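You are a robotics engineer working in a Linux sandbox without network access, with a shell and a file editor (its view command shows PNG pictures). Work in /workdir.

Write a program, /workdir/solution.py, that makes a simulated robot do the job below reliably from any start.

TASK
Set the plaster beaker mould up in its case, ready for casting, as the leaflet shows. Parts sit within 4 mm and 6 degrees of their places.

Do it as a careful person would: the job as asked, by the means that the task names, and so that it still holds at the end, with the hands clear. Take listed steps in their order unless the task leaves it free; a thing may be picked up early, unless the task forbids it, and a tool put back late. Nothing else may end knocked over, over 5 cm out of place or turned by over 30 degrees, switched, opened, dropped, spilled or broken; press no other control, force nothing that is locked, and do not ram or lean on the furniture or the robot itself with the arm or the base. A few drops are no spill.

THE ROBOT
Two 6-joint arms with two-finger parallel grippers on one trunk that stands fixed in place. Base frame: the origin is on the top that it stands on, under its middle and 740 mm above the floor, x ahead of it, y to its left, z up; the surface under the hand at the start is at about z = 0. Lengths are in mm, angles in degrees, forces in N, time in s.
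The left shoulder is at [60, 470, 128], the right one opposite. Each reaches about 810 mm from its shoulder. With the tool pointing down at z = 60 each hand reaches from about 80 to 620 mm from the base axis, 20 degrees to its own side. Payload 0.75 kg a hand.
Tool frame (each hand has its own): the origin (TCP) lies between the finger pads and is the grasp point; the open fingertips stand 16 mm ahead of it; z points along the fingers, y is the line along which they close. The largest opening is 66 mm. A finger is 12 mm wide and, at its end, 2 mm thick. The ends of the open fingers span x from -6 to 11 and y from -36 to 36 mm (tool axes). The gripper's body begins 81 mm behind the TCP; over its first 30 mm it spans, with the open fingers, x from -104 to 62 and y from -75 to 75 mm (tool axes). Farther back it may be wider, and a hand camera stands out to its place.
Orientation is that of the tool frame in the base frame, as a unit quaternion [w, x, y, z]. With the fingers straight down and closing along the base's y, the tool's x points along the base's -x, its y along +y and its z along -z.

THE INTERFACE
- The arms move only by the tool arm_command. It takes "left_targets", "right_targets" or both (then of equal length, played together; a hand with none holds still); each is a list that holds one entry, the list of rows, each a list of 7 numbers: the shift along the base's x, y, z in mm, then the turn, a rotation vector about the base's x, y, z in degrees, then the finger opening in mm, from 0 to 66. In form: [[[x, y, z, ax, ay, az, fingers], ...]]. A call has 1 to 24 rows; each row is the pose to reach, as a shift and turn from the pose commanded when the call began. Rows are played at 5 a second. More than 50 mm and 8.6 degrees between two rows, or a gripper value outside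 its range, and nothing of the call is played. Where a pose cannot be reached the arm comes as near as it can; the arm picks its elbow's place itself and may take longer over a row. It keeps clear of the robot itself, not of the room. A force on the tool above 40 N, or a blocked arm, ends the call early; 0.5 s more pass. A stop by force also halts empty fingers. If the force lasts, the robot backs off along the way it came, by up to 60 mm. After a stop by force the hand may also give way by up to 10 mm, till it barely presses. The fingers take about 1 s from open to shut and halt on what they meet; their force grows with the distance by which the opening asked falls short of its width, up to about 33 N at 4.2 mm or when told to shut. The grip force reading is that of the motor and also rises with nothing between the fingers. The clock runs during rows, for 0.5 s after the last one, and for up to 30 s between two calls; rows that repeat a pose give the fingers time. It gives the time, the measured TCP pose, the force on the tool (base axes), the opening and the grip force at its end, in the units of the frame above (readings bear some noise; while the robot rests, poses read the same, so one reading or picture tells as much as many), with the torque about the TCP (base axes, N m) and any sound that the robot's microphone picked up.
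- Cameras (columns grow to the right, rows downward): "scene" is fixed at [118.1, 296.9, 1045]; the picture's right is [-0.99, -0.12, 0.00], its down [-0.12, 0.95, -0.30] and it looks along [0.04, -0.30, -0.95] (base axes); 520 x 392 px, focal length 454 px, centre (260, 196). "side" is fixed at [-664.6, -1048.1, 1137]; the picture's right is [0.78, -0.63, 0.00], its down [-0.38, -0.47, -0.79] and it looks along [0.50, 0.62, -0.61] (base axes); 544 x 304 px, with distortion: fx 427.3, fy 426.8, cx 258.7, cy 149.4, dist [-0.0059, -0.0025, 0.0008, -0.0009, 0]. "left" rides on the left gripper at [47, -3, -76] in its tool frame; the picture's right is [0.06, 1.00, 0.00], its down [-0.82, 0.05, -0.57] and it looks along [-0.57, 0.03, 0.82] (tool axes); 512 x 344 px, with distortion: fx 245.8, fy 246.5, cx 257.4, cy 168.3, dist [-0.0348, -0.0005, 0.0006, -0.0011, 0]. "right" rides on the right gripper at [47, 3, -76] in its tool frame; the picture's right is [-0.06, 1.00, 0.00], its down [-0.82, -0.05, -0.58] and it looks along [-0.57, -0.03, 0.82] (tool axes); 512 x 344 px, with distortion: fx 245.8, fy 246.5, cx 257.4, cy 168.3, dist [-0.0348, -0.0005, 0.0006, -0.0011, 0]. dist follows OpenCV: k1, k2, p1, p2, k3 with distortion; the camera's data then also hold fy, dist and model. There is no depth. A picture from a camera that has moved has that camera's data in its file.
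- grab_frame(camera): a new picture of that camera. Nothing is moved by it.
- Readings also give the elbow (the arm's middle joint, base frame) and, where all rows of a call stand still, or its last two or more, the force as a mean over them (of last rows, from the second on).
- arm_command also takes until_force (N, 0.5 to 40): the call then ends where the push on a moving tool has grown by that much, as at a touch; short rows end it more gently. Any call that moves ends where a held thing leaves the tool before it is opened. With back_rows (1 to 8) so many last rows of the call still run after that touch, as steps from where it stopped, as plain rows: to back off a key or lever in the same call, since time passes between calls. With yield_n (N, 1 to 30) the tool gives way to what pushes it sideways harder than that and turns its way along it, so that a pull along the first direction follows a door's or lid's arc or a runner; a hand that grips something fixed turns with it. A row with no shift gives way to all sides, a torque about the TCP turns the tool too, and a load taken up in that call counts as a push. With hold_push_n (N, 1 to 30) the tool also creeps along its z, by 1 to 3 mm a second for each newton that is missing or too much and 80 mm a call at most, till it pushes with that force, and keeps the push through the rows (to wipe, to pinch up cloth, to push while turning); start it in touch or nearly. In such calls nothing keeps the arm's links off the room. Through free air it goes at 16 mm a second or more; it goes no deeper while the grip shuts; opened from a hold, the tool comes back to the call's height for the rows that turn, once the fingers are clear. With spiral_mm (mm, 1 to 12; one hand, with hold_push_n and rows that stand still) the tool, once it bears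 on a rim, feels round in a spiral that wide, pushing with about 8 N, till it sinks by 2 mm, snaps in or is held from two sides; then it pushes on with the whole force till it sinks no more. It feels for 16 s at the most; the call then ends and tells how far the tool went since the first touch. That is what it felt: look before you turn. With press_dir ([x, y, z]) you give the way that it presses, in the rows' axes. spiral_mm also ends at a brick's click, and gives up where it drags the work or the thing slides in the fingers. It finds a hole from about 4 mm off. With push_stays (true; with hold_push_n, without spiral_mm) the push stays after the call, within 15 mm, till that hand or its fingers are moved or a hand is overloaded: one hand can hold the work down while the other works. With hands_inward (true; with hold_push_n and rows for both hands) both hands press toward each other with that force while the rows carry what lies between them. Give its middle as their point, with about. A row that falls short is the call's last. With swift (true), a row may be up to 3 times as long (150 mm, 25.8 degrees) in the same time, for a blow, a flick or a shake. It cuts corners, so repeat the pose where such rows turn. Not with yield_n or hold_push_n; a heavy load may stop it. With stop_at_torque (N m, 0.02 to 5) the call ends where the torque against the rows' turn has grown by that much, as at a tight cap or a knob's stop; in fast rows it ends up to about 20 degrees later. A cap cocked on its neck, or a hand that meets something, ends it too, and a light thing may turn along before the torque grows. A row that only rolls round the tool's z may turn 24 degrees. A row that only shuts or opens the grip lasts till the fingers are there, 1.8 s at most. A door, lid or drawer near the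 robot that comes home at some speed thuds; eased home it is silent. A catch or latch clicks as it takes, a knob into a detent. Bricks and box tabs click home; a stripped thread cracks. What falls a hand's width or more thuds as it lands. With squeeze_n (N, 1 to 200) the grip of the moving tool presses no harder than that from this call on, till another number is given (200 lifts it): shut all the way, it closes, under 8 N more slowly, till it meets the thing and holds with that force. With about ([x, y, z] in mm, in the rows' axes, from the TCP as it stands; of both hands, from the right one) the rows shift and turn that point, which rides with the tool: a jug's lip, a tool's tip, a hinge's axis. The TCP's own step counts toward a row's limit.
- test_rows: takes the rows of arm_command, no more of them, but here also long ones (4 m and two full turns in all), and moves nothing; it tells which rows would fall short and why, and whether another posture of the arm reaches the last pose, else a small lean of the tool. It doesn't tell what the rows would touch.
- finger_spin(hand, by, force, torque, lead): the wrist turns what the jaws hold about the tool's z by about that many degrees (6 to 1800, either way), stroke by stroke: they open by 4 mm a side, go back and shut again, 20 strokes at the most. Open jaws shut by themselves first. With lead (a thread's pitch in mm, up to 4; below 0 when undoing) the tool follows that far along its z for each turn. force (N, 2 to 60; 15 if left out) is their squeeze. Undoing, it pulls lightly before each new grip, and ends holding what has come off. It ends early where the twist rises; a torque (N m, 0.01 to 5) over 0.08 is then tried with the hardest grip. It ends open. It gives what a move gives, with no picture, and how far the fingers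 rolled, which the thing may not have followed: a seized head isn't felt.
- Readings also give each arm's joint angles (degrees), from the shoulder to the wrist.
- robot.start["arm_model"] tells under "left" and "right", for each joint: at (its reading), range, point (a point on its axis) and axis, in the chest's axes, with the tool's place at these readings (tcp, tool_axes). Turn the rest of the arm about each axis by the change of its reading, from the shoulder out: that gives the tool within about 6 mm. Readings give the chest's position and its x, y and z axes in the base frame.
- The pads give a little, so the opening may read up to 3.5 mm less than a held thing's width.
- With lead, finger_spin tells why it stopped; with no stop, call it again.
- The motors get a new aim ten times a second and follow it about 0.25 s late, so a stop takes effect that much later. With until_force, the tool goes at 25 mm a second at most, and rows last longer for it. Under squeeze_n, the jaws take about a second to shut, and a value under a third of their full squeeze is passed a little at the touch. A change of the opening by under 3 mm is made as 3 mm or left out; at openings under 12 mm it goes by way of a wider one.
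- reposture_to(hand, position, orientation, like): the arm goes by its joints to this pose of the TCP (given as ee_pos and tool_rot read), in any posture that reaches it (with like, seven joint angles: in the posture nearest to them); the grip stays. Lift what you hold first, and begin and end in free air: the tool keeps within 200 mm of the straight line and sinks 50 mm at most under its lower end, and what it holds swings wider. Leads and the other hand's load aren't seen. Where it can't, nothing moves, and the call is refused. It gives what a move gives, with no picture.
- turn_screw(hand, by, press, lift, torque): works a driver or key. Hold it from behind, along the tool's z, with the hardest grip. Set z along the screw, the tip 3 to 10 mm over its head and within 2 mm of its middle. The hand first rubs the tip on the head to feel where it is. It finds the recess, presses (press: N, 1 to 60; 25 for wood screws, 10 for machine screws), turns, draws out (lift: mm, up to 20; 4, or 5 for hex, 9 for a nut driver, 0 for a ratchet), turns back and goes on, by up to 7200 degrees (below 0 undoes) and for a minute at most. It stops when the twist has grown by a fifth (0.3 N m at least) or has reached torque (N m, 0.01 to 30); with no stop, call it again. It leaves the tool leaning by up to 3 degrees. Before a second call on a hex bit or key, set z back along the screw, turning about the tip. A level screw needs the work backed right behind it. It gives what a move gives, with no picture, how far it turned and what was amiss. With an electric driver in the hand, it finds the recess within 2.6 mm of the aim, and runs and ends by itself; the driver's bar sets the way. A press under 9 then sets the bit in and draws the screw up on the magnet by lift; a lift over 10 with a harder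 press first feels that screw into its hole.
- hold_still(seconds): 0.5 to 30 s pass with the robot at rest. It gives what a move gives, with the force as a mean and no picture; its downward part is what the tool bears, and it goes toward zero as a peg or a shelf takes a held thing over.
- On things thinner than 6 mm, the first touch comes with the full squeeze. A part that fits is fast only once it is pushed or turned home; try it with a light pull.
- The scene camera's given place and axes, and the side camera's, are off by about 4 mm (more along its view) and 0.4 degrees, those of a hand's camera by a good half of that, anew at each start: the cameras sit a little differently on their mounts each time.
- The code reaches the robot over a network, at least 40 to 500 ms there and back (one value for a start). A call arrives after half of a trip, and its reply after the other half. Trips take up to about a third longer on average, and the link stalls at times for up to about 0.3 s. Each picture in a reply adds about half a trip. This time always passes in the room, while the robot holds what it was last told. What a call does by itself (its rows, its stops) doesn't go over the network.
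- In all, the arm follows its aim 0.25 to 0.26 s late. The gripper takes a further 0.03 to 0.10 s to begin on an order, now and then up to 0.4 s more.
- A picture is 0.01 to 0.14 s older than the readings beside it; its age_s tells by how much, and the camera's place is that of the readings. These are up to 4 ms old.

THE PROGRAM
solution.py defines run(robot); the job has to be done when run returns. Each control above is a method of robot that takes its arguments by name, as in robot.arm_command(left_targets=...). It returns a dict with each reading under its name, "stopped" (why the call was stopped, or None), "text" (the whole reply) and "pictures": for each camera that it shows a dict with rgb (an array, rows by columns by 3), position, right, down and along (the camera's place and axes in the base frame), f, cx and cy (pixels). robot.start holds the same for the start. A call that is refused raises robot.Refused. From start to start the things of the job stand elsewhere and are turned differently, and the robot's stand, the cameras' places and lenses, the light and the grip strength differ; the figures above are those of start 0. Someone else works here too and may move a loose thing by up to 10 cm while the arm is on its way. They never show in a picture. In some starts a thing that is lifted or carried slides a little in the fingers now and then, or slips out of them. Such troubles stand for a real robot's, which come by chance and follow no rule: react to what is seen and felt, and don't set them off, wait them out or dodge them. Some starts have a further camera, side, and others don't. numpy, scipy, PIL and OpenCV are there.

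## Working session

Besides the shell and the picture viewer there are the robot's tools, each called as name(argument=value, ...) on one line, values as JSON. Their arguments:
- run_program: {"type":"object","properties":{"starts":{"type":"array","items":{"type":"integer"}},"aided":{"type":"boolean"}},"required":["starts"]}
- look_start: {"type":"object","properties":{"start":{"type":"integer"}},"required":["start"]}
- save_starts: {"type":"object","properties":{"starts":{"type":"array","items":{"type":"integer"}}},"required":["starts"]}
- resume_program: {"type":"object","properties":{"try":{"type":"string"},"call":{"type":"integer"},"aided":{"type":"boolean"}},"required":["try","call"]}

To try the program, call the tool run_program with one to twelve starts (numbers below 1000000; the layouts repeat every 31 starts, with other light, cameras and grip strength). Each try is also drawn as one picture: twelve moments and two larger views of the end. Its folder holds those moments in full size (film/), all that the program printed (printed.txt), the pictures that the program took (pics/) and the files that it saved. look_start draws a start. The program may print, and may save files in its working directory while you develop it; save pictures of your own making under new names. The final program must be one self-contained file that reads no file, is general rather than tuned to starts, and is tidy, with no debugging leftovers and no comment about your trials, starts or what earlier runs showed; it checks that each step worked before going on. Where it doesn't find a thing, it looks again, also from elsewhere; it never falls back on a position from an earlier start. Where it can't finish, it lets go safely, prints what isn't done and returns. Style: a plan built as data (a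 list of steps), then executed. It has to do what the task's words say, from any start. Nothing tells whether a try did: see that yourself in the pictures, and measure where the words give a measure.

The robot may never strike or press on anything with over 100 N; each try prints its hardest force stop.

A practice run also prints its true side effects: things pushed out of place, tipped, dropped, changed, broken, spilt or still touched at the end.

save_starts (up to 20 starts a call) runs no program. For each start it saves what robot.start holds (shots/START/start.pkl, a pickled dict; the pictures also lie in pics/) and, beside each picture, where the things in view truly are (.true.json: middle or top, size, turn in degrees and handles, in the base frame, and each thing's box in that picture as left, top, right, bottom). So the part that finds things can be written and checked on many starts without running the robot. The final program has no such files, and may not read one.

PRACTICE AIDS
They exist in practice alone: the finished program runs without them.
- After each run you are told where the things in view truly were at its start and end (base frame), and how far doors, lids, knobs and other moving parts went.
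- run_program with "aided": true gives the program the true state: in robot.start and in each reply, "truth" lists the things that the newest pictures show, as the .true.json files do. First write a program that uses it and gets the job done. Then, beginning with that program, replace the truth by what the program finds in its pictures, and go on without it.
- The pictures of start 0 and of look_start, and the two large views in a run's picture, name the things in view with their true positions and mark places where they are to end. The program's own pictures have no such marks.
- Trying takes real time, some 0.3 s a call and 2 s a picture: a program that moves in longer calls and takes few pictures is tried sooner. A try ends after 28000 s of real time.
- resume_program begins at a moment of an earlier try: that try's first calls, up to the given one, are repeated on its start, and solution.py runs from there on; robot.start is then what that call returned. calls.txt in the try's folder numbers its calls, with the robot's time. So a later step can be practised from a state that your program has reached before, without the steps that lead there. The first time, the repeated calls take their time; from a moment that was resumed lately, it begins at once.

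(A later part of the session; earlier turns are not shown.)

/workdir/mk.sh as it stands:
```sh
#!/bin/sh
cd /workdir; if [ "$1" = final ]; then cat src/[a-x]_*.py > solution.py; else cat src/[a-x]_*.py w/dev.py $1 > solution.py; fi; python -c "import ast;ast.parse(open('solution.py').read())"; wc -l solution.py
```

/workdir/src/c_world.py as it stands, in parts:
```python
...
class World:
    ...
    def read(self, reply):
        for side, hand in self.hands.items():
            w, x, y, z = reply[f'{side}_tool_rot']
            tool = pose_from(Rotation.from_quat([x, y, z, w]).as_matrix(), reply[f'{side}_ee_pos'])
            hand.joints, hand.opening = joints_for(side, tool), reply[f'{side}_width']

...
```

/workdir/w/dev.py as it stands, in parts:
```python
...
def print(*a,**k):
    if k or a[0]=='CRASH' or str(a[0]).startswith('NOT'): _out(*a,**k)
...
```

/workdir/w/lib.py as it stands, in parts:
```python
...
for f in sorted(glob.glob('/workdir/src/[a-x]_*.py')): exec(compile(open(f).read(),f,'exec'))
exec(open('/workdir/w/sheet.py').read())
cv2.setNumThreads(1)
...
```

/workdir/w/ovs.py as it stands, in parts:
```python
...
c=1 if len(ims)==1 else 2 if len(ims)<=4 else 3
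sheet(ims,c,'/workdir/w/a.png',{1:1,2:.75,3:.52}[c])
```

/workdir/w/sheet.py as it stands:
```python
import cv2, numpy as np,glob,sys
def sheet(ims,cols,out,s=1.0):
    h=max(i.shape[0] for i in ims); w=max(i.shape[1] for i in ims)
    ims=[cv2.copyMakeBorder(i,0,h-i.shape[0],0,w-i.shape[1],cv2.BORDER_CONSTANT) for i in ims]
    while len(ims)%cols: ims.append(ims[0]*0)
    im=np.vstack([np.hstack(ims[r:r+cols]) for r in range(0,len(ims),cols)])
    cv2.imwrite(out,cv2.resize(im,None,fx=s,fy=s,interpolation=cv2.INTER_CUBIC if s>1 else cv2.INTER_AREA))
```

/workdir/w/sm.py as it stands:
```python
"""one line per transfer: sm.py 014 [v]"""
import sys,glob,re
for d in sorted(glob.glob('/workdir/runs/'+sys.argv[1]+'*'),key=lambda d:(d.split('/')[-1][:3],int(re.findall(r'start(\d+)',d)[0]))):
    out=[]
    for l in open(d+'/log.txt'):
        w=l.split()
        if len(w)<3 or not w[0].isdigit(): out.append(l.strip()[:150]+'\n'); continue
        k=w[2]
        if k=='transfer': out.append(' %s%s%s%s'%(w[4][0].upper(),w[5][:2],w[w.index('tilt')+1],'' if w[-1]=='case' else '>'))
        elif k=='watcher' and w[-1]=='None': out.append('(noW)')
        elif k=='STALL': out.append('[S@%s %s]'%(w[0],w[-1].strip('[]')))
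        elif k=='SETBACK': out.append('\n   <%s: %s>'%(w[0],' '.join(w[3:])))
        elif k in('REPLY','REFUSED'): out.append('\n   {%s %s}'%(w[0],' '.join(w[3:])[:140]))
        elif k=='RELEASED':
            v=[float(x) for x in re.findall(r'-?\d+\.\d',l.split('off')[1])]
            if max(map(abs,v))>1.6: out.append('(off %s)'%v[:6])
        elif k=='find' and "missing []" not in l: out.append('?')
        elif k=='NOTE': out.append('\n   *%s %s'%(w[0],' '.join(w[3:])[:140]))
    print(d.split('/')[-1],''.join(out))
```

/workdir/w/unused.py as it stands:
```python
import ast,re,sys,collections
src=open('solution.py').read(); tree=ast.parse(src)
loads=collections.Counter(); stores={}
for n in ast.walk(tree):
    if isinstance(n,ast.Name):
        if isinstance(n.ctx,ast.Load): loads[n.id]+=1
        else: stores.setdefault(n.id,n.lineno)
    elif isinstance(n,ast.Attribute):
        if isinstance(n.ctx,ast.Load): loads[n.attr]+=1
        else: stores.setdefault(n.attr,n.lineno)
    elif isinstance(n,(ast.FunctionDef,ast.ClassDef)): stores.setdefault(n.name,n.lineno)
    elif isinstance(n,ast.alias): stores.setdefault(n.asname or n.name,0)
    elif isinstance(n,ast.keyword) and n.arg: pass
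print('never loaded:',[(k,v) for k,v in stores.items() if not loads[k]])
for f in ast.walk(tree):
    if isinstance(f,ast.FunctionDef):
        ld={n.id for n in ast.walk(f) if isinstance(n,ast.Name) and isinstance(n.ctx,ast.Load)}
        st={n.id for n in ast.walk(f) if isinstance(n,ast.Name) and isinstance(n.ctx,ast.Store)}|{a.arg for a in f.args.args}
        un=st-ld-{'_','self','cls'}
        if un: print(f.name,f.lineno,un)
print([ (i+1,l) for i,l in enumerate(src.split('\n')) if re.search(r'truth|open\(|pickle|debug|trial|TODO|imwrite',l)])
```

run_program(starts=[81,70,64,82], aided=true)

```text
start 81: the program ran to its end; ended at 893 s after 360 calls; force stops 0; side effects: none; picture: runs/033_start81/film.png
truly, at the start (base frame, mm): foot piece middle [359.0, 264.0, 13.0], turned -132.0 degrees; side piece middle [234.0, 93.0, 46.0], turned 87.0 degrees; side piece middle [222.0, 335.0, 46.0], turned -83.0 degrees; side piece middle [88.0, 111.0, 46.0], turned 44.0 degrees; side piece middle [313.0, 126.0, 46.0], turned 69.0 degrees; collar half middle [327.0, -260.0, 12.0], turned 53.0 degrees; collar half middle [299.0, -385.0, 12.0], turned 132.0 degrees; mould band middle [475.0, -416.0, 16.0], turned -108.0 degrees; filling cup middle [470.0, -139.0, 25.0], turned 127.0 degrees; mould case middle [308.0, -63.0, 31.0], turned -82.0 degrees; leaflet middle [622.0, -42.0, 133.0], turned -81.0 degrees
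truly, at the end (base frame, mm): foot piece middle [308.0, -62.0, 33.0], turned -125.0 degrees; side piece middle [313.0, -98.0, 74.0], turned 8.0 degrees; side piece middle [344.0, -59.0, 74.0], turned 98.0 degrees; side piece middle [272.0, -68.0, 74.0], turned -82.0 degrees; side piece middle [304.0, -28.0, 74.0], turned -172.0 degrees; collar half middle [284.0, -66.0, 125.0], turned -82.0 degrees; collar half middle [332.0, -60.0, 125.0], turned 98.0 degrees; mould band middle [308.0, -62.0, 110.0], turned -82.0 degrees; filling cup middle [310.0, -63.0, 148.0], turned 45.0 degrees

start 70: the program ran to its end; ended at 858 s after 360 calls; force stops 0; side effects: none; picture: runs/033_start70/film.png
truly, at the start (base frame, mm): foot piece middle [369.0, 263.0, 13.0], turned 166.0 degrees; side piece middle [211.0, 361.0, 46.0], turned 135.0 degrees; side piece middle [40.0, 141.0, 46.0], turned -19.0 degrees; side piece middle [415.0, 369.0, 46.0], turned -159.0 degrees; side piece middle [442.0, 127.0, 46.0], turned 64.0 degrees; collar half middle [193.0, -139.0, 12.0], turned -69.0 degrees; collar half middle [190.0, -311.0, 12.0], turned -45.0 degrees; mould band middle [372.0, -224.0, 16.0], turned -89.0 degrees; filling cup middle [449.0, -48.0, 25.0], turned 35.0 degrees; mould case middle [295.0, 53.0, 31.0], turned -85.0 degrees; leaflet middle [621.0, 111.0, 133.0], turned -85.0 degrees
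truly, at the end (base frame, mm): foot piece middle [295.0, 52.0, 33.0], turned 82.0 degrees; side piece middle [292.0, 86.0, 74.0], turned -175.0 degrees; side piece middle [297.0, 17.0, 74.0], turned 5.0 degrees; side piece middle [259.0, 49.0, 74.0], turned -85.0 degrees; side piece middle [331.0, 55.0, 74.0], turned 95.0 degrees; collar half middle [271.0, 50.0, 125.0], turned -85.0 degrees; collar half middle [319.0, 55.0, 125.0], turned 95.0 degrees; mould band middle [295.0, 53.0, 110.0], turned -85.0 degrees; filling cup middle [294.0, 54.0, 148.0], turned 39.0 degrees

start 64: the program ran to its end; ended at 928 s after 375 calls; force stops 0; side effects: none; picture: runs/033_start64/film.png
truly, at the start (base frame, mm): foot piece middle [292.0, 260.0, 13.0], turned 106.0 degrees; side piece middle [443.0, -63.0, 46.0], turned -112.0 degrees; side piece middle [167.0, 156.0, 46.0], turned 30.0 degrees; side piece middle [-5.0, 146.0, 46.0], turned 127.0 degrees; side piece middle [315.0, 121.0, 46.0], turned -4.0 degrees; collar half middle [92.0, -129.0, 12.0], turned -3.0 degrees; collar half middle [212.0, -342.0, 12.0], turned 28.0 degrees; mould band middle [347.0, -358.0, 16.0], turned -89.0 degrees; filling cup middle [368.0, -195.0, 25.0], turned 85.0 degrees; mould case middle [283.0, -17.0, 31.0], turned -96.0 degrees; leaflet middle [615.0, -12.0, 133.0], turned -93.0 degrees
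truly, at the end (base frame, mm): foot piece middle [283.0, -17.0, 33.0], turned 9.0 degrees; side piece middle [279.0, -52.0, 74.0], turned -6.0 degrees; side piece middle [247.0, -13.0, 74.0], turned -96.0 degrees; side piece middle [318.0, -21.0, 74.0], turned 84.0 degrees; side piece middle [287.0, 18.0, 74.0], turned 174.0 degrees; collar half middle [259.0, -14.0, 125.0], turned -96.0 degrees; collar half middle [306.0, -19.0, 125.0], turned 84.0 degrees; mould band middle [283.0, -16.0, 110.0], turned -96.0 degrees; filling cup middle [283.0, -16.0, 148.0], turned -102.0 degrees

start 82: the program ran to its end; ended at 1333 s after 547 calls; force stops 0; side effects: none; picture: runs/033_start82/film.png
truly, at the start (base frame, mm): foot piece middle [119.0, 165.0, 13.0], turned 102.0 degrees; side piece middle [309.0, 383.0, 46.0], turned 55.0 degrees; side piece middle [270.0, 151.0, 46.0], turned 174.0 degrees; side piece middle [395.0, 229.0, 46.0], turned -52.0 degrees; side piece middle [159.0, 349.0, 46.0], turned 69.0 degrees; collar half middle [163.0, -213.0, 12.0], turned 59.0 degrees; collar half middle [240.0, -338.0, 12.0], turned -38.0 degrees; mould band middle [410.0, -278.0, 16.0], turned -139.0 degrees; filling cup middle [406.0, 112.0, 25.0], turned -75.0 degrees; mould case middle [312.0, -27.0, 31.0], turned -92.0 degrees; leaflet middle [651.0, -15.0, 133.0], turned -92.0 degrees
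truly, at the end (base frame, mm): foot piece middle [312.0, -28.0, 33.0], turned -172.0 degrees; side piece middle [276.0, -27.0, 74.0], turned -92.0 degrees; side piece middle [314.0, 7.0, 74.0], turned 178.0 degrees; side piece middle [311.0, -63.0, 74.0], turned -2.0 degrees; side piece middle [347.0, -29.0, 74.0], turned 88.0 degrees; collar half middle [336.0, -28.0, 125.0], turned 88.0 degrees; collar half middle [288.0, -27.0, 125.0], turned -91.0 degrees; mould band middle [312.0, -28.0, 110.0], turned 88.0 degrees; filling cup middle [312.0, -28.0, 148.0], turned -17.0 degrees
```

```bash
cd /workdir; python w/sm.py 033 | cut -c1-400; grep -E "SETBACK|STALL|STEP|NOTE|transfer|RELEASED" runs/033_start82/log.txt | cut -c1-170; python - <<'E'
import re
L=[l.split() for l in open('/workdir/runs/032_start81/calls.txt')]
print(L[30:40])
E
ls runs/032_start81/pics | grep scene.png | tr '\n' ' '
```

```text
033_start64 ? Lfo0 Lsi0 Rsi8 Lsi8 Lsi0 Rco0 Rco0 Rba0 Rfi0
033_start70  Lfo0 Lsi0 Lsi0 Lsi0 Lsi0 Rco8 Rco24 Rba0 Rfi24
033_start81  Lfo8 Lsi16 Rsi16 Lsi16 Lsi8 Rco0 Rco0 Rba0 Rfi0
033_start82  Lfo0 Lsi0
   {78 arm_command stopped in row 7 (left hand): the held thing left the tool; the commanded pose is now the measured one []}
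   <79: stopped in row 7 (left hand): the held thing left the tool; the commanded pose is now the measured one> Lsi0 Lsi0> Rsi0 Lsi8> Rsi0
   *277 lies -93.45 [ 238.9 116.1 14.1] 157
   *278 scoop left -93.45 45 24 0 [ 238.9 116.1 14.1] Lsi0 Rco0 Rco0 Rba0
   {449 arm_command stopped in row 12 (right hand): the held thing left the tool; the commanded pose is now the measured one []}
   <450: stopped in row 12 (right hand): the held thing left the tool; the commanded pose is now the measured one> Rba0[S@487 4.0] Lfi16
  0    0 STEP the foot piece into the recess
 30   88  transfer 0.4s left foot piece 4 at [ 115.9  158.4   13.0] tilt 0 to case
 61  153  RELEASED off [ 0.2 -0.6  0.8  0.0  0.5  0.1] lean 0.5
 61  153 STEP the near side piece into the case
 68  177  transfer 0.1s left side piece 6 at [ 268.1  146.4   45.4] tilt 0 to case
 79  200 SETBACK stopped in row 7 (left hand): the held thing left the tool; the commanded pose is now the measured one
 79  200 STEP the near side piece into the case
 83  210  transfer 0.1s left side piece 7 at [ 304.6  377.9   45.4] tilt 0 to case
116  289  RELEASED off [ 0.5  0.3  0.7 -0.6 -0.5 -0.3] lean 0.8
116  289 STEP the right side piece into the case
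122  310  transfer 0.1s left side piece 5 at [ 392.8  225.5   45.4] tilt 0 to [ 85.3  24.7]
154  390  transfer 0.0s right side piece 5 at [109.6  -0.0  45.4] tilt 0 to case
188  461  RELEASED off [-0.4 -0.3  0.6 -0.6 -0.1  0.5] lean 0.6
188  461 STEP the far side piece into the case
195  483  transfer 0.1s left side piece 8 at [ 155.3  343.3   45.4] tilt 8 to [ 85.3  24.7]
230  564  transfer 0.0s right side piece 8 at [ 109.7    0.2   45.4] tilt 0 to case
265  650  RELEASED off [ 0.5 -0.8  0.2 -0.3 -0.0 -0.1] lean 0.3
265  650 STEP the left side piece into the case
277  689 NOTE lies -93.45 [ 238.9  116.1   14.1] 157
278  689 NOTE scoop left -93.45 45 24 0 [ 238.9  116.1   14.1]
319  804  transfer 0.0s left side piece 6 at [111.7  -1.8  45.4] tilt 0 to case
357  896  RELEASED off [-1.1 -0.1  0.4 -0.8  0.3 -0.3] lean 0.9
357  896 STEP the near collar half onto the keys
364  921  transfer 0.0s right collar half 10 at [ 240.2 -342.9   12.0] tilt 0 to case
395  984  RELEASED off [-0.7  0.2  0.4 -0.3  0.2 -0.0] lean 0.3
395  984 STEP the far collar half onto the keys
401 1002  transfer 0.0s right collar half 9 at [ 163.0 -218.0   12.0] tilt 0 to case
435 1070  RELEASED off [-0.1  0.2  0.1 -1.1 -0.6  0.1] lean 1.2
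435 1070 STEP the band onto the shoulders
440 1088  transfer 0.0s right band 2 at [ 409.6 -282.1   15.7] tilt 0 to case
450 1108 SETBACK stopped in row 12 (right hand): the held thing left the tool; the commanded pose is now the measured one
450 1108 STEP the band onto the shoulders
453 1115  transfer 0.0s right band 2 at [ 347.0 -338.7   15.7] tilt 0 to case
487 1196   STALL band 1 [-0.5 -0.1  4.0]
509 1236  RELEASED off [ 0.8  0.1  1.0  0.2 -0.3  0.2] lean 0.4
509 1236 STEP the filling cup into the collar
515 1256  transfer 0.3s left filling cup 3 at [ 403.6  108.2   25.0] tilt 16 to case
544 1317  RELEASED off [-0.9 -0.5 -0.6 -0.3 -0.2 -0.0] lean 0.4
[['31', '93.0', 's', 'grab_frame'], ['32', '98.7', 's', 'arm_command'], ['33', '100.0', 's', 'arm_command'], ['34', '100.1', 's', 'grab_frame'], ['35', '106.1', 's', 'arm_command'], ['36', '108.6', 's', 'arm_command'], ['37', '108.7', 's', 'grab_frame'], ['38', '111.3', 's', 'arm_command'], ['39', '111.5', 's', 'grab_frame'], ['40', '114.2', 's', 'arm_command']]
000_scene.png 009_scene.png 048_scene.png 091_scene.png 142_scene.png 185_scene.png 244_scene.png 304_scene.png 344_scene.png 377_scene.png 410_scene.png 446_scene.png 
```

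```bash
cd /workdir && python - <<'E'
exec(open('/workdir/w/sheet.py').read())
import os
fs=[f for f in sorted(glob.glob('runs/032_start81/pics/*.png')) if 91<=int(os.path.basename(f)[:3])<=304]
print(len(fs))
ims=[]
for f in fs:
    im=cv2.resize(cv2.imread(f),(512,344)); cv2.putText(im,os.path.basename(f)[:-4],(8,40),0,1.3,(0,255,255),3); ims.append(im)
sheet(ims,9,'/workdir/w/a.png',.36)
E
```

```text
74
```

View /workdir/w/a.png

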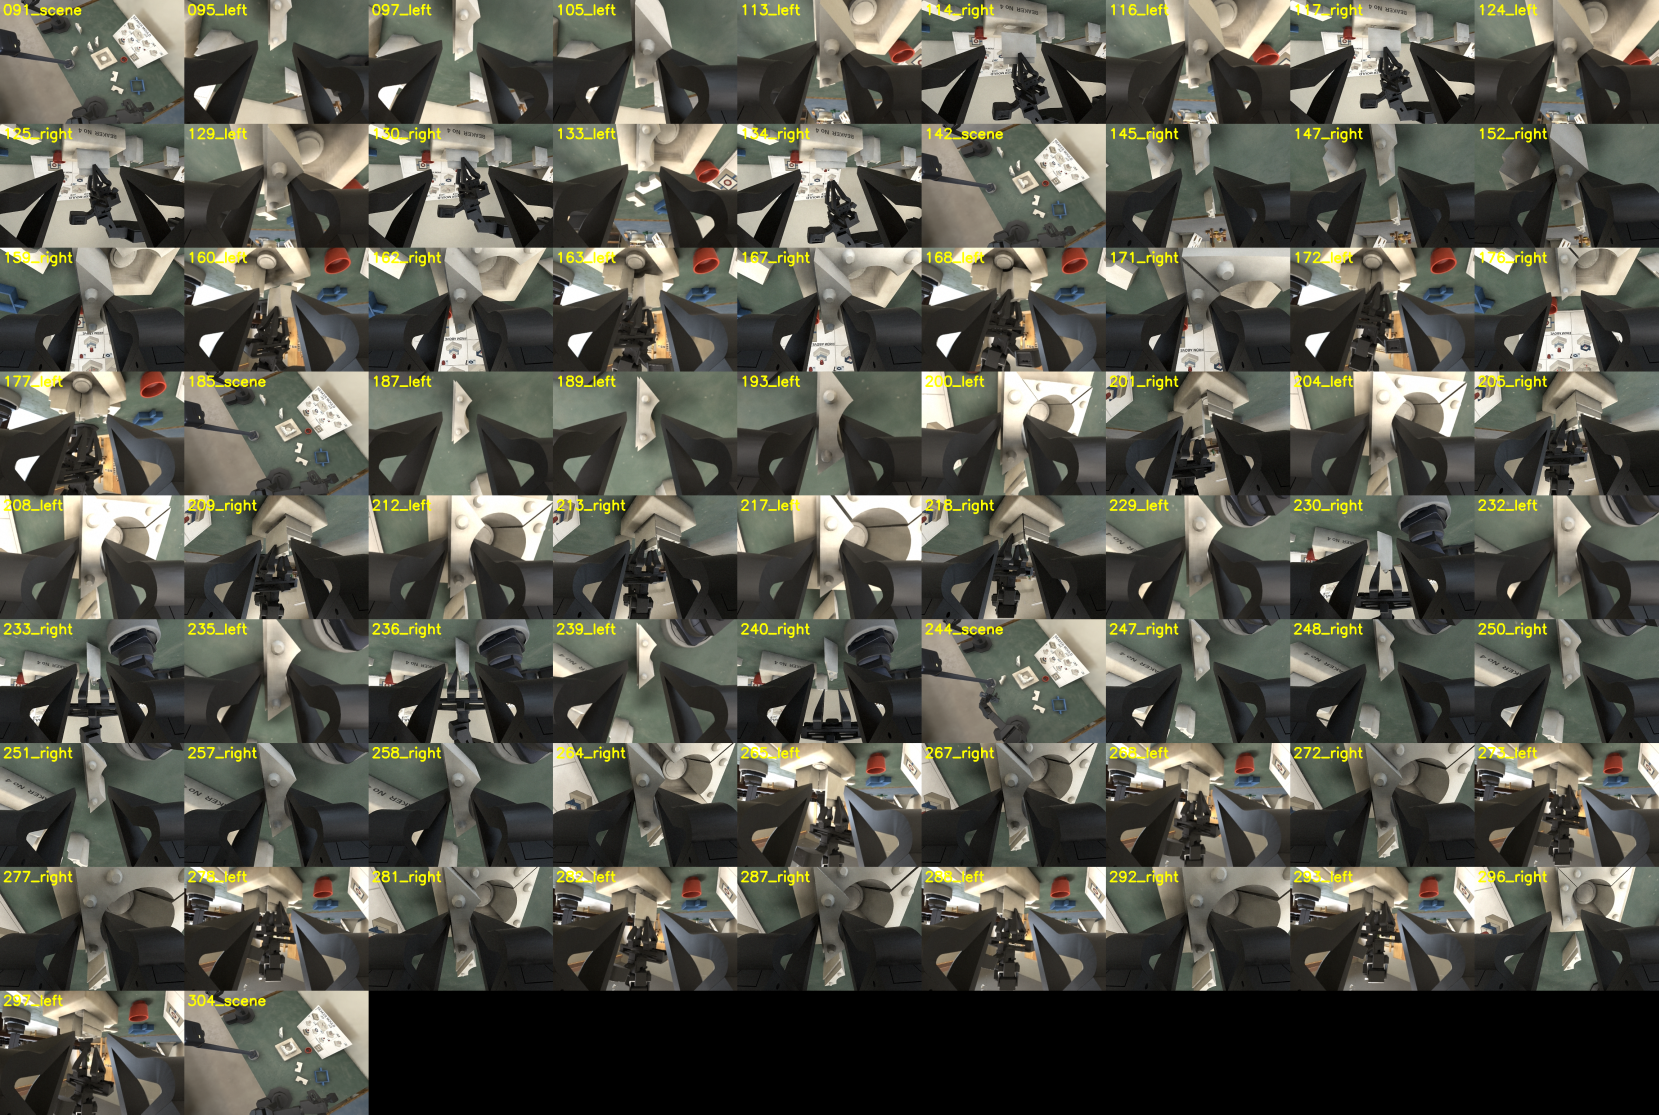

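```bash
cd /workdir && ./mk.sh final && python w/unused.py && awk 'length>120' solution.py | wc -l && cp -r src w/src_034 && tail -32 solution.py
```

```text
2045 solution.py
never loaded: [('_', 1178)]
[]
0
                self.look_closely(parts[0])
            elif parts[0].rest.tipped and step.kind is SIDE:
                self.stand_up(parts[0])
            else:
                transfer = self.planner.transfer(parts, step.seat)
                self.pick(transfer)
                self.place(transfer)
                if transfer.bed and sits_at(transfer.part, step.seat):
                    self.seated[step] = transfer.part
                    return
        raise Setback(f'the {step.kind.name} does not stay in its place')

    def persist(self, action, *arguments):
        """Tries an action again after each setback; tells whether it came to its end."""
        for _ in range(SETBACKS_A_STEP):
            try:
                action(*arguments)
                return True
            except (Setback, self.robot.Refused) as trouble:
                print(f'Setback: {trouble}')
        return False


def run(robot):
    job = Job(robot)
    for step in PLAN:
        if not job.persist(job.attempt, step):
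            break
    if not job.persist(job.withdraw):
        job.persist(job.let_go)
    for step in PLAN:
        print('Done:' if step in job.seated else 'NOT done:', step.what)
```

run_program(starts=[84,85,86,87,88,89,90,91,92,93,94,95])

```text
start 84: the program ran to its end; ended at 954 s after 371 calls; force stops 0; side effects: none; picture: runs/034_start84/film.png
truly, at the start (base frame, mm): foot piece middle [527.0, 394.0, 13.0], turned -32.0 degrees; side piece middle [419.0, 353.0, 46.0], turned 115.0 degrees; side piece middle [375.0, 157.0, 46.0], turned -17.0 degrees; side piece middle [551.0, 235.0, 46.0], turned 159.0 degrees; side piece middle [86.0, 142.0, 46.0], turned 156.0 degrees; collar half middle [133.0, -70.0, 12.0], turned -145.0 degrees; collar half middle [159.0, -275.0, 12.0], turned 88.0 degrees; mould band middle [384.0, -219.0, 16.0], turned 110.0 degrees; filling cup middle [476.0, -26.0, 25.0], turned 78.0 degrees; mould case middle [315.0, 24.0, 31.0], turned -101.0 degrees; leaflet middle [642.0, -52.0, 133.0], turned -100.0 degrees
truly, at the end (base frame, mm): foot piece middle [315.0, 24.0, 33.0], turned -133.0 degrees; side piece middle [309.0, -11.0, 74.0], turned -11.0 degrees; side piece middle [350.0, 17.0, 74.0], turned 79.0 degrees; side piece middle [321.0, 58.0, 74.0], turned 169.0 degrees; side piece middle [280.0, 30.0, 74.0], turned -101.0 degrees; collar half middle [292.0, 28.0, 125.0], turned -100.0 degrees; collar half middle [339.0, 19.0, 125.0], turned 79.0 degrees; mould band middle [315.0, 24.0, 110.0], turned 79.0 degrees; filling cup middle [315.0, 25.0, 148.0], turned 8.0 degrees
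Done: the foot piece into the recess
Done: the near side piece into the case
Done: the right side piece into the case
Done: the far side piece into the case
Done: the left side piece into the case
Done: the near collar half onto the keys
Done: the far collar half onto the keys
Done: the band onto the shoulders
Done: the filling cup into the collar

start 85: the program ran to its end; ended at 1032 s after 382 calls; force stops 0; side effects: none; picture: runs/034_start85/film.png
truly, at the start (base frame, mm): foot piece middle [423.0, 132.0, 13.0], turned 97.0 degrees; side piece middle [380.0, 245.0, 46.0], turned 86.0 degrees; side piece middle [195.0, 234.0, 46.0], turned -89.0 degrees; side piece middle [418.0, -20.0, 46.0], turned 71.0 degrees; side piece middle [26.0, 136.0, 46.0], turned 74.0 degrees; collar half middle [17.0, -159.0, 12.0], turned 50.0 degrees; collar half middle [90.0, -301.0, 12.0], turned 94.0 degrees; mould band middle [310.0, -273.0, 16.0], turned -99.0 degrees; filling cup middle [426.0, -128.0, 25.0], turned -30.0 degrees; mould case middle [251.0, -68.0, 31.0], turned -91.0 degrees; leaflet middle [587.0, -89.0, 133.0], turned -94.0 degrees
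truly, at the end (base frame, mm): foot piece middle [250.0, -69.0, 33.0], turned -56.0 degrees; side piece middle [287.0, -70.0, 74.0], turned 89.0 degrees; side piece middle [215.0, -68.0, 74.0], turned -91.0 degrees; side piece middle [250.0, -104.0, 74.0], turned -1.0 degrees; side piece middle [251.0, -34.0, 74.0], turned 179.0 degrees; collar half middle [227.0, -68.0, 125.0], turned -91.0 degrees; collar half middle [276.0, -68.0, 125.0], turned 89.0 degrees; mould band middle [251.0, -68.0, 110.0], turned -91.0 degrees; filling cup middle [253.0, -68.0, 148.0], turned -91.0 degrees
Setback: the band is not where it was
Done: the foot piece into the recess
Done: the near side piece into the case
Done: the right side piece into the case
Done: the far side piece into the case
Done: the left side piece into the case
Done: the near collar half onto the keys
Done: the far collar half onto the keys
Done: the band onto the shoulders
Done: the filling cup into the collar

start 86: the program ran to its end; ended at 881 s after 377 calls; force stops 0; side effects: none; picture: runs/034_start86/film.png
truly, at the start (base frame, mm): foot piece middle [202.0, 166.0, 13.0], turned 176.0 degrees; side piece middle [221.0, 318.0, 46.0], turned 7.0 degrees; side piece middle [360.0, 208.0, 46.0], turned 140.0 degrees; side piece middle [-3.0, 134.0, 46.0], turned 102.0 degrees; side piece middle [301.0, 446.0, 46.0], turned -26.0 degrees; collar half middle [161.0, -177.0, 12.0], turned -51.0 degrees; collar half middle [352.0, -357.0, 12.0], turned 163.0 degrees; mould band middle [360.0, -199.0, 16.0], turned -96.0 degrees; filling cup middle [491.0, -225.0, 25.0], turned -78.0 degrees; mould case middle [284.0, 24.0, 31.0], turned -82.0 degrees; leaflet middle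 [594.0, 110.0, 133.0], turned -80.0 degrees
truly, at the end (base frame, mm): foot piece middle [284.0, 24.0, 33.0], turned 94.0 degrees; side piece middle [249.0, 19.0, 74.0], turned -82.0 degrees; side piece middle [288.0, -12.0, 74.0], turned 8.0 degrees; side piece middle [280.0, 59.0, 74.0], turned -172.0 degrees; side piece middle [320.0, 28.0, 74.0], turned 98.0 degrees; collar half middle [308.0, 26.0, 125.0], turned 97.0 degrees; collar half middle [260.0, 20.0, 125.0], turned -83.0 degrees; mould band middle [284.0, 24.0, 110.0], turned -82.0 degrees; filling cup middle [285.0, 24.0, 148.0], turned 138.0 degrees
Done: the foot piece into the recess
Done: the near side piece into the case
Done: the right side piece into the case
Done: the far side piece into the case
Done: the left side piece into the case
Done: the near collar half onto the keys
Done: the far collar half onto the keys
Done: the band onto the shoulders
Done: the filling cup into the collar

start 87: the program ran to its end; ended at 1132 s after 444 calls; force stops 0; side effects: none; picture: runs/034_start87/film.png
truly, at the start (base frame, mm): foot piece middle [283.0, 222.0, 13.0], turned 65.0 degrees; side piece middle [456.0, 77.0, 46.0], turned -117.0 degrees; side piece middle [79.0, 124.0, 46.0], turned 96.0 degrees; side piece middle [228.0, 101.0, 46.0], turned 62.0 degrees; side piece middle [248.0, 319.0, 46.0], turned -144.0 degrees; collar half middle [132.0, -204.0, 12.0], turned -114.0 degrees; collar half middle [341.0, -243.0, 12.0], turned 179.0 degrees; mould band middle [424.0, -384.0, 16.0], turned -180.0 degrees; filling cup middle [452.0, -105.0, 25.0], turned 71.0 degrees; mould case middle [295.0, -86.0, 31.0], turned -86.0 degrees; leaflet middle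 [632.0, -91.0, 133.0], turned -85.0 degrees
truly, at the end (base frame, mm): foot piece middle [295.0, -86.0, 33.0], turned -170.0 degrees; side piece middle [293.0, -51.0, 74.0], turned -176.0 degrees; side piece middle [296.0, -122.0, 74.0], turned 4.0 degrees; side piece middle [259.0, -90.0, 74.0], turned -86.0 degrees; side piece middle [331.0, -84.0, 74.0], turned 94.0 degrees; collar half middle [271.0, -89.0, 125.0], turned -86.0 degrees; collar half middle [319.0, -85.0, 125.0], turned 94.0 degrees; mould band middle [295.0, -87.0, 110.0], turned 94.0 degrees; filling cup middle [296.0, -86.0, 148.0], turned -12.0 degrees
Setback: the fingers do not get round the side piece
Setback: the fingers do not get round the side piece
Done: the foot piece into the recess
Done: the near side piece into the case
Done: the right side piece into the case
Done: the far side piece into the case
Done: the left side piece into the case
Done: the near collar half onto the keys
Done: the far collar half onto the keys
Done: the band onto the shoulders
Done: the filling cup into the collar

start 88: the program ran to its end; ended at 900 s after 384 calls; force stops 0; side effects: none; picture: runs/034_start88/film.png
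truly, at the start (base frame, mm): foot piece middle [537.0, 332.0, 13.0], turned 161.0 degrees; side piece middle [151.0, 105.0, 46.0], turned 34.0 degrees; side piece middle [198.0, 347.0, 46.0], turned 37.0 degrees; side piece middle [552.0, 181.0, 46.0], turned 0.0 degrees; side piece middle [463.0, 54.0, 46.0], turned -90.0 degrees; collar half middle [130.0, -151.0, 12.0], turned 46.0 degrees; collar half middle [176.0, -301.0, 12.0], turned -65.0 degrees; mould band middle [370.0, -300.0, 16.0], turned -51.0 degrees; filling cup middle [241.0, -130.0, 25.0], turned 154.0 degrees; mould case middle [327.0, 15.0, 31.0], turned -97.0 degrees; leaflet middle [632.0, -99.0, 133.0], turned -100.0 degrees
truly, at the end (base frame, mm): foot piece middle [326.0, 15.0, 33.0], turned 63.0 degrees; side piece middle [292.0, 20.0, 74.0], turned -97.0 degrees; side piece middle [361.0, 11.0, 74.0], turned 83.0 degrees; side piece middle [322.0, -20.0, 74.0], turned -7.0 degrees; side piece middle [331.0, 50.0, 74.0], turned 173.0 degrees; collar half middle [303.0, 17.0, 125.0], turned -97.0 degrees; collar half middle [351.0, 12.0, 125.0], turned 83.0 degrees; mould band middle [328.0, 16.0, 110.0], turned -97.0 degrees; filling cup middle [328.0, 15.0, 148.0], turned 177.0 degrees
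Done: the foot piece into the recess
Done: the near side piece into the case
Done: the right side piece into the case
Done: the far side piece into the case
Done: the left side piece into the case
Done: the near collar half onto the keys
Done: the far collar half onto the keys
Done: the band onto the shoulders
Done: the filling cup into the collar

start 89: the program ran to its end; ended at 1045 s after 396 calls; force stops 0; side effects: none; picture: runs/034_start89/film.png
truly, at the start (base frame, mm): foot piece middle [331.0, 159.0, 13.0], turned -99.0 degrees; side piece middle [303.0, 229.0, 46.0], turned 179.0 degrees; side piece middle [84.0, 222.0, 46.0], turned -83.0 degrees; side piece middle [230.0, 350.0, 46.0], turned 31.0 degrees; side piece middle [522.0, 397.0, 46.0], turned 13.0 degrees; collar half middle [120.0, -324.0, 12.0], turned -112.0 degrees; collar half middle [110.0, -108.0, 12.0], turned 59.0 degrees; mould band middle [398.0, -208.0, 16.0], turned 58.0 degrees; filling cup middle [497.0, 199.0, 25.0], turned 79.0 degrees; mould case middle [322.0, 4.0, 31.0], turned -97.0 degrees
truly, at the end (base frame, mm): foot piece middle [322.0, 3.0, 33.0], turned 165.0 degrees; side piece middle [287.0, 8.0, 74.0], turned -96.0 degrees; side piece middle [326.0, 38.0, 74.0], turned 174.0 degrees; side piece middle [357.0, 0.0, 74.0], turned 84.0 degrees; side piece middle [318.0, -31.0, 74.0], turned -6.0 degrees; collar half middle [346.0, 1.0, 125.0], turned 83.0 degrees; collar half middle [299.0, 7.0, 125.0], turned -96.0 degrees; mould band middle [322.0, 5.0, 110.0], turned 84.0 degrees; filling cup middle [322.0, 5.0, 148.0], turned -170.0 degrees
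Done: the foot piece into the recess
Done: the near side piece into the case
Done: the right side piece into the case
Done: the far side piece into the case
Done: the left side piece into the case
Done: the near collar half onto the keys
Done: the far collar half onto the keys
Done: the band onto the shoulders
Done: the filling cup into the collar

start 90: the program ran to its end; ended at 936 s after 373 calls; force stops 0; side effects: none; picture: runs/034_start90/film.png
truly, at the start (base frame, mm): foot piece middle [183.0, 210.0, 13.0], turned -101.0 degrees; side piece middle [530.0, 234.0, 46.0], turned -179.0 degrees; side piece middle [289.0, 208.0, 46.0], turned 6.0 degrees; side piece middle [42.0, 262.0, 46.0], turned -39.0 degrees; side piece middle [382.0, 207.0, 46.0], turned 85.0 degrees; collar half middle [108.0, -78.0, 12.0], turned -84.0 degrees; collar half middle [108.0, -243.0, 12.0], turned -147.0 degrees; mould band middle [308.0, -263.0, 16.0], turned 21.0 degrees; filling cup middle [403.0, -48.0, 25.0], turned -160.0 degrees; mould case middle [261.0, 2.0, 31.0], turned -96.0 degrees; leaflet middle [575.0, -66.0, 133.0], turned -96.0 degrees
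truly, at the end (base frame, mm): foot piece middle [261.0, 1.0, 33.0], turned 163.0 degrees; side piece middle [296.0, -3.0, 74.0], turned 84.0 degrees; side piece middle [256.0, -34.0, 74.0], turned -6.0 degrees; side piece middle [225.0, 4.0, 74.0], turned -96.0 degrees; side piece middle [264.0, 36.0, 74.0], turned 174.0 degrees; collar half middle [284.0, -2.0, 125.0], turned 84.0 degrees; collar half middle [236.0, 4.0, 125.0], turned -96.0 degrees; mould band middle [260.0, 0.0, 110.0], turned 84.0 degrees; filling cup middle [260.0, 2.0, 148.0], turned 167.0 degrees
Done: the foot piece into the recess
Done: the near side piece into the case
Done: the right side piece into the case
Done: the far side piece into the case
Done: the left side piece into the case
Done: the near collar half onto the keys
Done: the far collar half onto the keys
Done: the band onto the shoulders
Done: the filling cup into the collar

start 91: the program ran to its end; ended at 952 s after 381 calls; force stops 0; side effects: none; picture: runs/034_start91/film.png
truly, at the start (base frame, mm): foot piece middle [230.0, 234.0, 13.0], turned -172.0 degrees; side piece middle [77.0, 237.0, 46.0], turned 122.0 degrees; side piece middle [277.0, 446.0, 46.0], turned -32.0 degrees; side piece middle [333.0, 284.0, 46.0], turned 6.0 degrees; side piece middle [390.0, 421.0, 46.0], turned -116.0 degrees; collar half middle [265.0, -135.0, 12.0], turned 39.0 degrees; collar half middle [233.0, -380.0, 12.0], turned 108.0 degrees; mould band middle [500.0, -260.0, 16.0], turned -132.0 degrees; filling cup middle [475.0, 61.0, 25.0], turned -78.0 degrees; mould case middle [321.0, 41.0, 31.0], turned -92.0 degrees
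truly, at the end (base frame, mm): foot piece middle [320.0, 41.0, 33.0], turned 95.0 degrees; side piece middle [321.0, 76.0, 74.0], turned 178.0 degrees; side piece middle [356.0, 39.0, 74.0], turned 88.0 degrees; side piece middle [285.0, 41.0, 74.0], turned -92.0 degrees; side piece middle [319.0, 5.0, 74.0], turned -2.0 degrees; collar half middle [297.0, 40.0, 125.0], turned -92.0 degrees; collar half middle [345.0, 39.0, 125.0], turned 88.0 degrees; mould band middle [320.0, 41.0, 110.0], turned -92.0 degrees; filling cup middle [320.0, 40.0, 148.0], turned -169.0 degrees
Done: the foot piece into the recess
Done: the near side piece into the case
Done: the right side piece into the case
Done: the far side piece into the case
Done: the left side piece into the case
Done: the near collar half onto the keys
Done: the far collar half onto the keys
Done: the band onto the shoulders
Done: the filling cup into the collar

start 92: the program ran to its end; ended at 1005 s after 421 calls; force stops 0; side effects: none; picture: runs/034_start92/film.png
truly, at the start (base frame, mm): foot piece middle [239.0, 248.0, 13.0], turned -21.0 degrees; side piece middle [131.0, 307.0, 46.0], turned 108.0 degrees; side piece middle [301.0, 361.0, 46.0], turned -162.0 degrees; side piece middle [327.0, 224.0, 46.0], turned -81.0 degrees; side piece middle [482.0, 91.0, 46.0], turned -41.0 degrees; collar half middle [57.0, -145.0, 12.0], turned -67.0 degrees; collar half middle [314.0, -272.0, 12.0], turned -89.0 degrees; mould band middle [452.0, -197.0, 16.0], turned -140.0 degrees; filling cup middle [100.0, -9.0, 25.0], turned 103.0 degrees; mould case middle [330.0, 64.0, 31.0], turned -88.0 degrees; leaflet middle [666.0, 71.0, 133.0], turned -91.0 degrees
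truly, at the end (base frame, mm): foot piece middle [329.0, 64.0, 33.0], turned -109.0 degrees; side piece middle [366.0, 65.0, 74.0], turned 92.0 degrees; side piece middle [330.0, 28.0, 74.0], turned 2.0 degrees; side piece middle [294.0, 62.0, 74.0], turned -88.0 degrees; side piece middle [327.0, 99.0, 74.0], turned -178.0 degrees; collar half middle [306.0, 62.0, 125.0], turned -87.0 degrees; collar half middle [354.0, 64.0, 125.0], turned 92.0 degrees; mould band middle [330.0, 64.0, 110.0], turned -88.0 degrees; filling cup middle [329.0, 63.0, 148.0], turned 14.0 degrees
Setback: the right arm cannot reach that far
Done: the foot piece into the recess
Done: the near side piece into the case
Done: the right side piece into the case
Done: the far side piece into the case
Done: the left side piece into the case
Done: the near collar half onto the keys
Done: the far collar half onto the keys
Done: the band onto the shoulders
Done: the filling cup into the collar

start 93: the program ran to its end; ended at 939 s after 360 calls; force stops 0; side effects: none; picture: runs/034_start93/film.png
truly, at the start (base frame, mm): foot piece middle [48.0, -136.0, 13.0], turned -174.0 degrees; side piece middle [272.0, 303.0, 46.0], turned -177.0 degrees; side piece middle [363.0, 199.0, 46.0], turned 104.0 degrees; side piece middle [415.0, -14.0, 46.0], turned -23.0 degrees; side piece middle [171.0, 167.0, 46.0], turned -2.0 degrees; collar half middle [227.0, -223.0, 12.0], turned -97.0 degrees; collar half middle [12.0, -233.0, 12.0], turned 98.0 degrees; mould band middle [369.0, -265.0, 16.0], turned 171.0 degrees; filling cup middle [396.0, -147.0, 25.0], turned -105.0 degrees; mould case middle [252.0, 0.0, 31.0], turned -101.0 degrees; leaflet middle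 [592.0, 5.0, 133.0], turned -101.0 degrees
truly, at the end (base frame, mm): foot piece middle [252.0, 0.0, 33.0], turned 85.0 degrees; side piece middle [217.0, 8.0, 74.0], turned -101.0 degrees; side piece middle [287.0, -8.0, 74.0], turned 79.0 degrees; side piece middle [260.0, 35.0, 74.0], turned 168.0 degrees; side piece middle [245.0, -35.0, 74.0], turned -11.0 degrees; collar half middle [229.0, 5.0, 125.0], turned -101.0 degrees; collar half middle [276.0, -5.0, 125.0], turned 78.0 degrees; mould band middle [253.0, 1.0, 110.0], turned 79.0 degrees; filling cup middle [253.0, 0.0, 148.0], turned 152.0 degrees
Done: the foot piece into the recess
Done: the near side piece into the case
Done: the right side piece into the case
Done: the far side piece into the case
Done: the left side piece into the case
Done: the near collar half onto the keys
Done: the far collar half onto the keys
Done: the band onto the shoulders
Done: the filling cup into the collar

start 94: the program ran to its end; ended at 1098 s after 414 calls; force stops 0; side effects: none; picture: runs/034_start94/film.png
truly, at the start (base frame, mm): foot piece middle [135.0, 80.0, 13.0], turned 80.0 degrees; side piece middle [224.0, 163.0, 46.0], turned 1.0 degrees; side piece middle [198.0, 322.0, 46.0], turned 80.0 degrees; side piece middle [428.0, 34.0, 46.0], turned 99.0 degrees; side piece middle [395.0, 185.0, 46.0], turned -57.0 degrees; collar half middle [68.0, -176.0, 12.0], turned 41.0 degrees; collar half middle [237.0, -300.0, 12.0], turned 171.0 degrees; mould band middle [452.0, -291.0, 16.0], turned -176.0 degrees; filling cup middle [451.0, -149.0, 25.0], turned -10.0 degrees; mould case middle [289.0, -46.0, 31.0], turned -80.0 degrees; leaflet middle [631.0,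 -38.0, 133.0], turned -78.0 degrees
truly, at the end (base frame, mm): foot piece middle [289.0, -46.0, 33.0], turned 0.0 degrees; side piece middle [295.0, -81.0, 74.0], turned 10.0 degrees; side piece middle [283.0, -12.0, 74.0], turned -170.0 degrees; side piece middle [324.0, -40.0, 74.0], turned 100.0 degrees; side piece middle [254.0, -53.0, 74.0], turned -80.0 degrees; collar half middle [313.0, -41.0, 125.0], turned 101.0 degrees; collar half middle [266.0, -50.0, 125.0], turned -80.0 degrees; mould band middle [290.0, -45.0, 110.0], turned -80.0 degrees; filling cup middle [289.0, -46.0, 148.0], turned -89.0 degrees
Setback: the collar half is not where it was
Done: the foot piece into the recess
Done: the near side piece into the case
Done: the right side piece into the case
Done: the far side piece into the case
Done: the left side piece into the case
Done: the near collar half onto the keys
Done: the far collar half onto the keys
Done: the band onto the shoulders
Done: the filling cup into the collar

start 95: the program ran to its end; ended at 897 s after 360 calls; force stops 0; side effects: none; picture: runs/034_start95/film.png
truly, at the start (base frame, mm): foot piece middle [292.0, 260.0, 13.0], turned 106.0 degrees; side piece middle [443.0, -63.0, 46.0], turned -112.0 degrees; side piece middle [167.0, 156.0, 46.0], turned 30.0 degrees; side piece middle [-5.0, 146.0, 46.0], turned 127.0 degrees; side piece middle [315.0, 121.0, 46.0], turned -4.0 degrees; collar half middle [92.0, -129.0, 12.0], turned -3.0 degrees; collar half middle [212.0, -343.0, 12.0], turned 28.0 degrees; mould band middle [347.0, -358.0, 16.0], turned -89.0 degrees; filling cup middle [368.0, -195.0, 25.0], turned 85.0 degrees; mould case middle [283.0, -17.0,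 31.0], turned -96.0 degrees; leaflet middle [615.0, -12.0, 133.0], turned -93.0 degrees
truly, at the end (base frame, mm): foot piece middle [283.0, -17.0, 33.0], turned 9.0 degrees; side piece middle [279.0, -52.0, 74.0], turned -6.0 degrees; side piece middle [319.0, -21.0, 74.0], turned 84.0 degrees; side piece middle [247.0, -14.0, 74.0], turned -96.0 degrees; side piece middle [287.0, 18.0, 74.0], turned 174.0 degrees; collar half middle [259.0, -16.0, 125.0], turned -96.0 degrees; collar half middle [307.0, -20.0, 125.0], turned 85.0 degrees; mould band middle [283.0, -17.0, 110.0], turned -96.0 degrees; filling cup middle [284.0, -18.0, 148.0], turned -100.0 degrees
Done: the foot piece into the recess
Done: the near side piece into the case
Done: the right side piece into the case
Done: the far side piece into the case
Done: the left side piece into the case
Done: the near collar half onto the keys
Done: the far collar half onto the keys
Done: the band onto the shoulders
Done: the filling cup into the collar
```

```bash
cd /workdir; for s in 87 92 85 94; do echo $s $(ls runs/034_start$s/pics | grep scene.png | cut -c1-3 | tr '\n' ' '); done
cat > w/cs.py <<'E'
exec(open('/workdir/w/sheet.py').read())
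import os,sys
fs=[f for f in sorted(glob.glob('/workdir/runs/%s/pics/*.png'%sys.argv[1])) if int(sys.argv[2])<=int(os.path.basename(f)[:3])<=int(sys.argv[3])]
ims=[]
for f in fs:
    im=cv2.resize(cv2.imread(f),(512,344)); cv2.putText(im,os.path.basename(f)[:-4],(8,40),0,1.1,(0,255,255),2); ims.append(im)
c=max(3,int(np.ceil(np.sqrt(len(ims))))); sheet(ims,c,sys.argv[4] if len(sys.argv)>4 else '/workdir/w/a.png',3.1/c); print(len(ims))
E
```

```text
87 000 008 046 094 139 152 165 210 260 299 342 380 415 455
92 000 008 046 086 149 191 229 272 307 352 391 430
85 000 009 047 098 144 192 235 278 318 350 355 397
94 000 009 044 094 140 178 224 270 308 315 352 393 432
```

```bash
cd /workdir && python w/cs.py 034_start87 139 182; python w/cs.py 034_start92 86 160 /workdir/w/b.png; sed -n 128,165p runs/034_start87/calls.txt | tr '\n' ';'
```

```text
10
24
128 351.6 s arm_command;129 353.5 s arm_command;130 356.6 s arm_command;131 362.2 s arm_command;132 365.9 s arm_command;133 366.1 s grab_frame;134 372.1 s arm_command;135 375.6 s arm_command;136 375.8 s grab_frame;137 378.5 s arm_command;138 378.7 s grab_frame;139 382.2 s arm_command;140 383.9 s arm_command;141 385.6 s arm_command;142 387.9 s arm_command;143 390.4 s arm_command;144 390.6 s grab_frame;145 398.2 s arm_command;146 402.7 s arm_command;147 408.5 s arm_command;148 410.8 s arm_command;149 411.0 s grab_frame;150 411.3 s grab_frame;151 416.4 s arm_command;152 416.6 s grab_frame;153 416.9 s grab_frame;154 422.2 s arm_command;155 424.0 s arm_command;156 429.5 s arm_command;157 432.7 s arm_command;158 432.9 s grab_frame;159 433.2 s grab_frame;160 439.4 s arm_command;161 441.8 s arm_command;162 442.0 s grab_frame;163 442.3 s grab_frame;164 445.3 s arm_command;165 448.4 s arm_command;
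```

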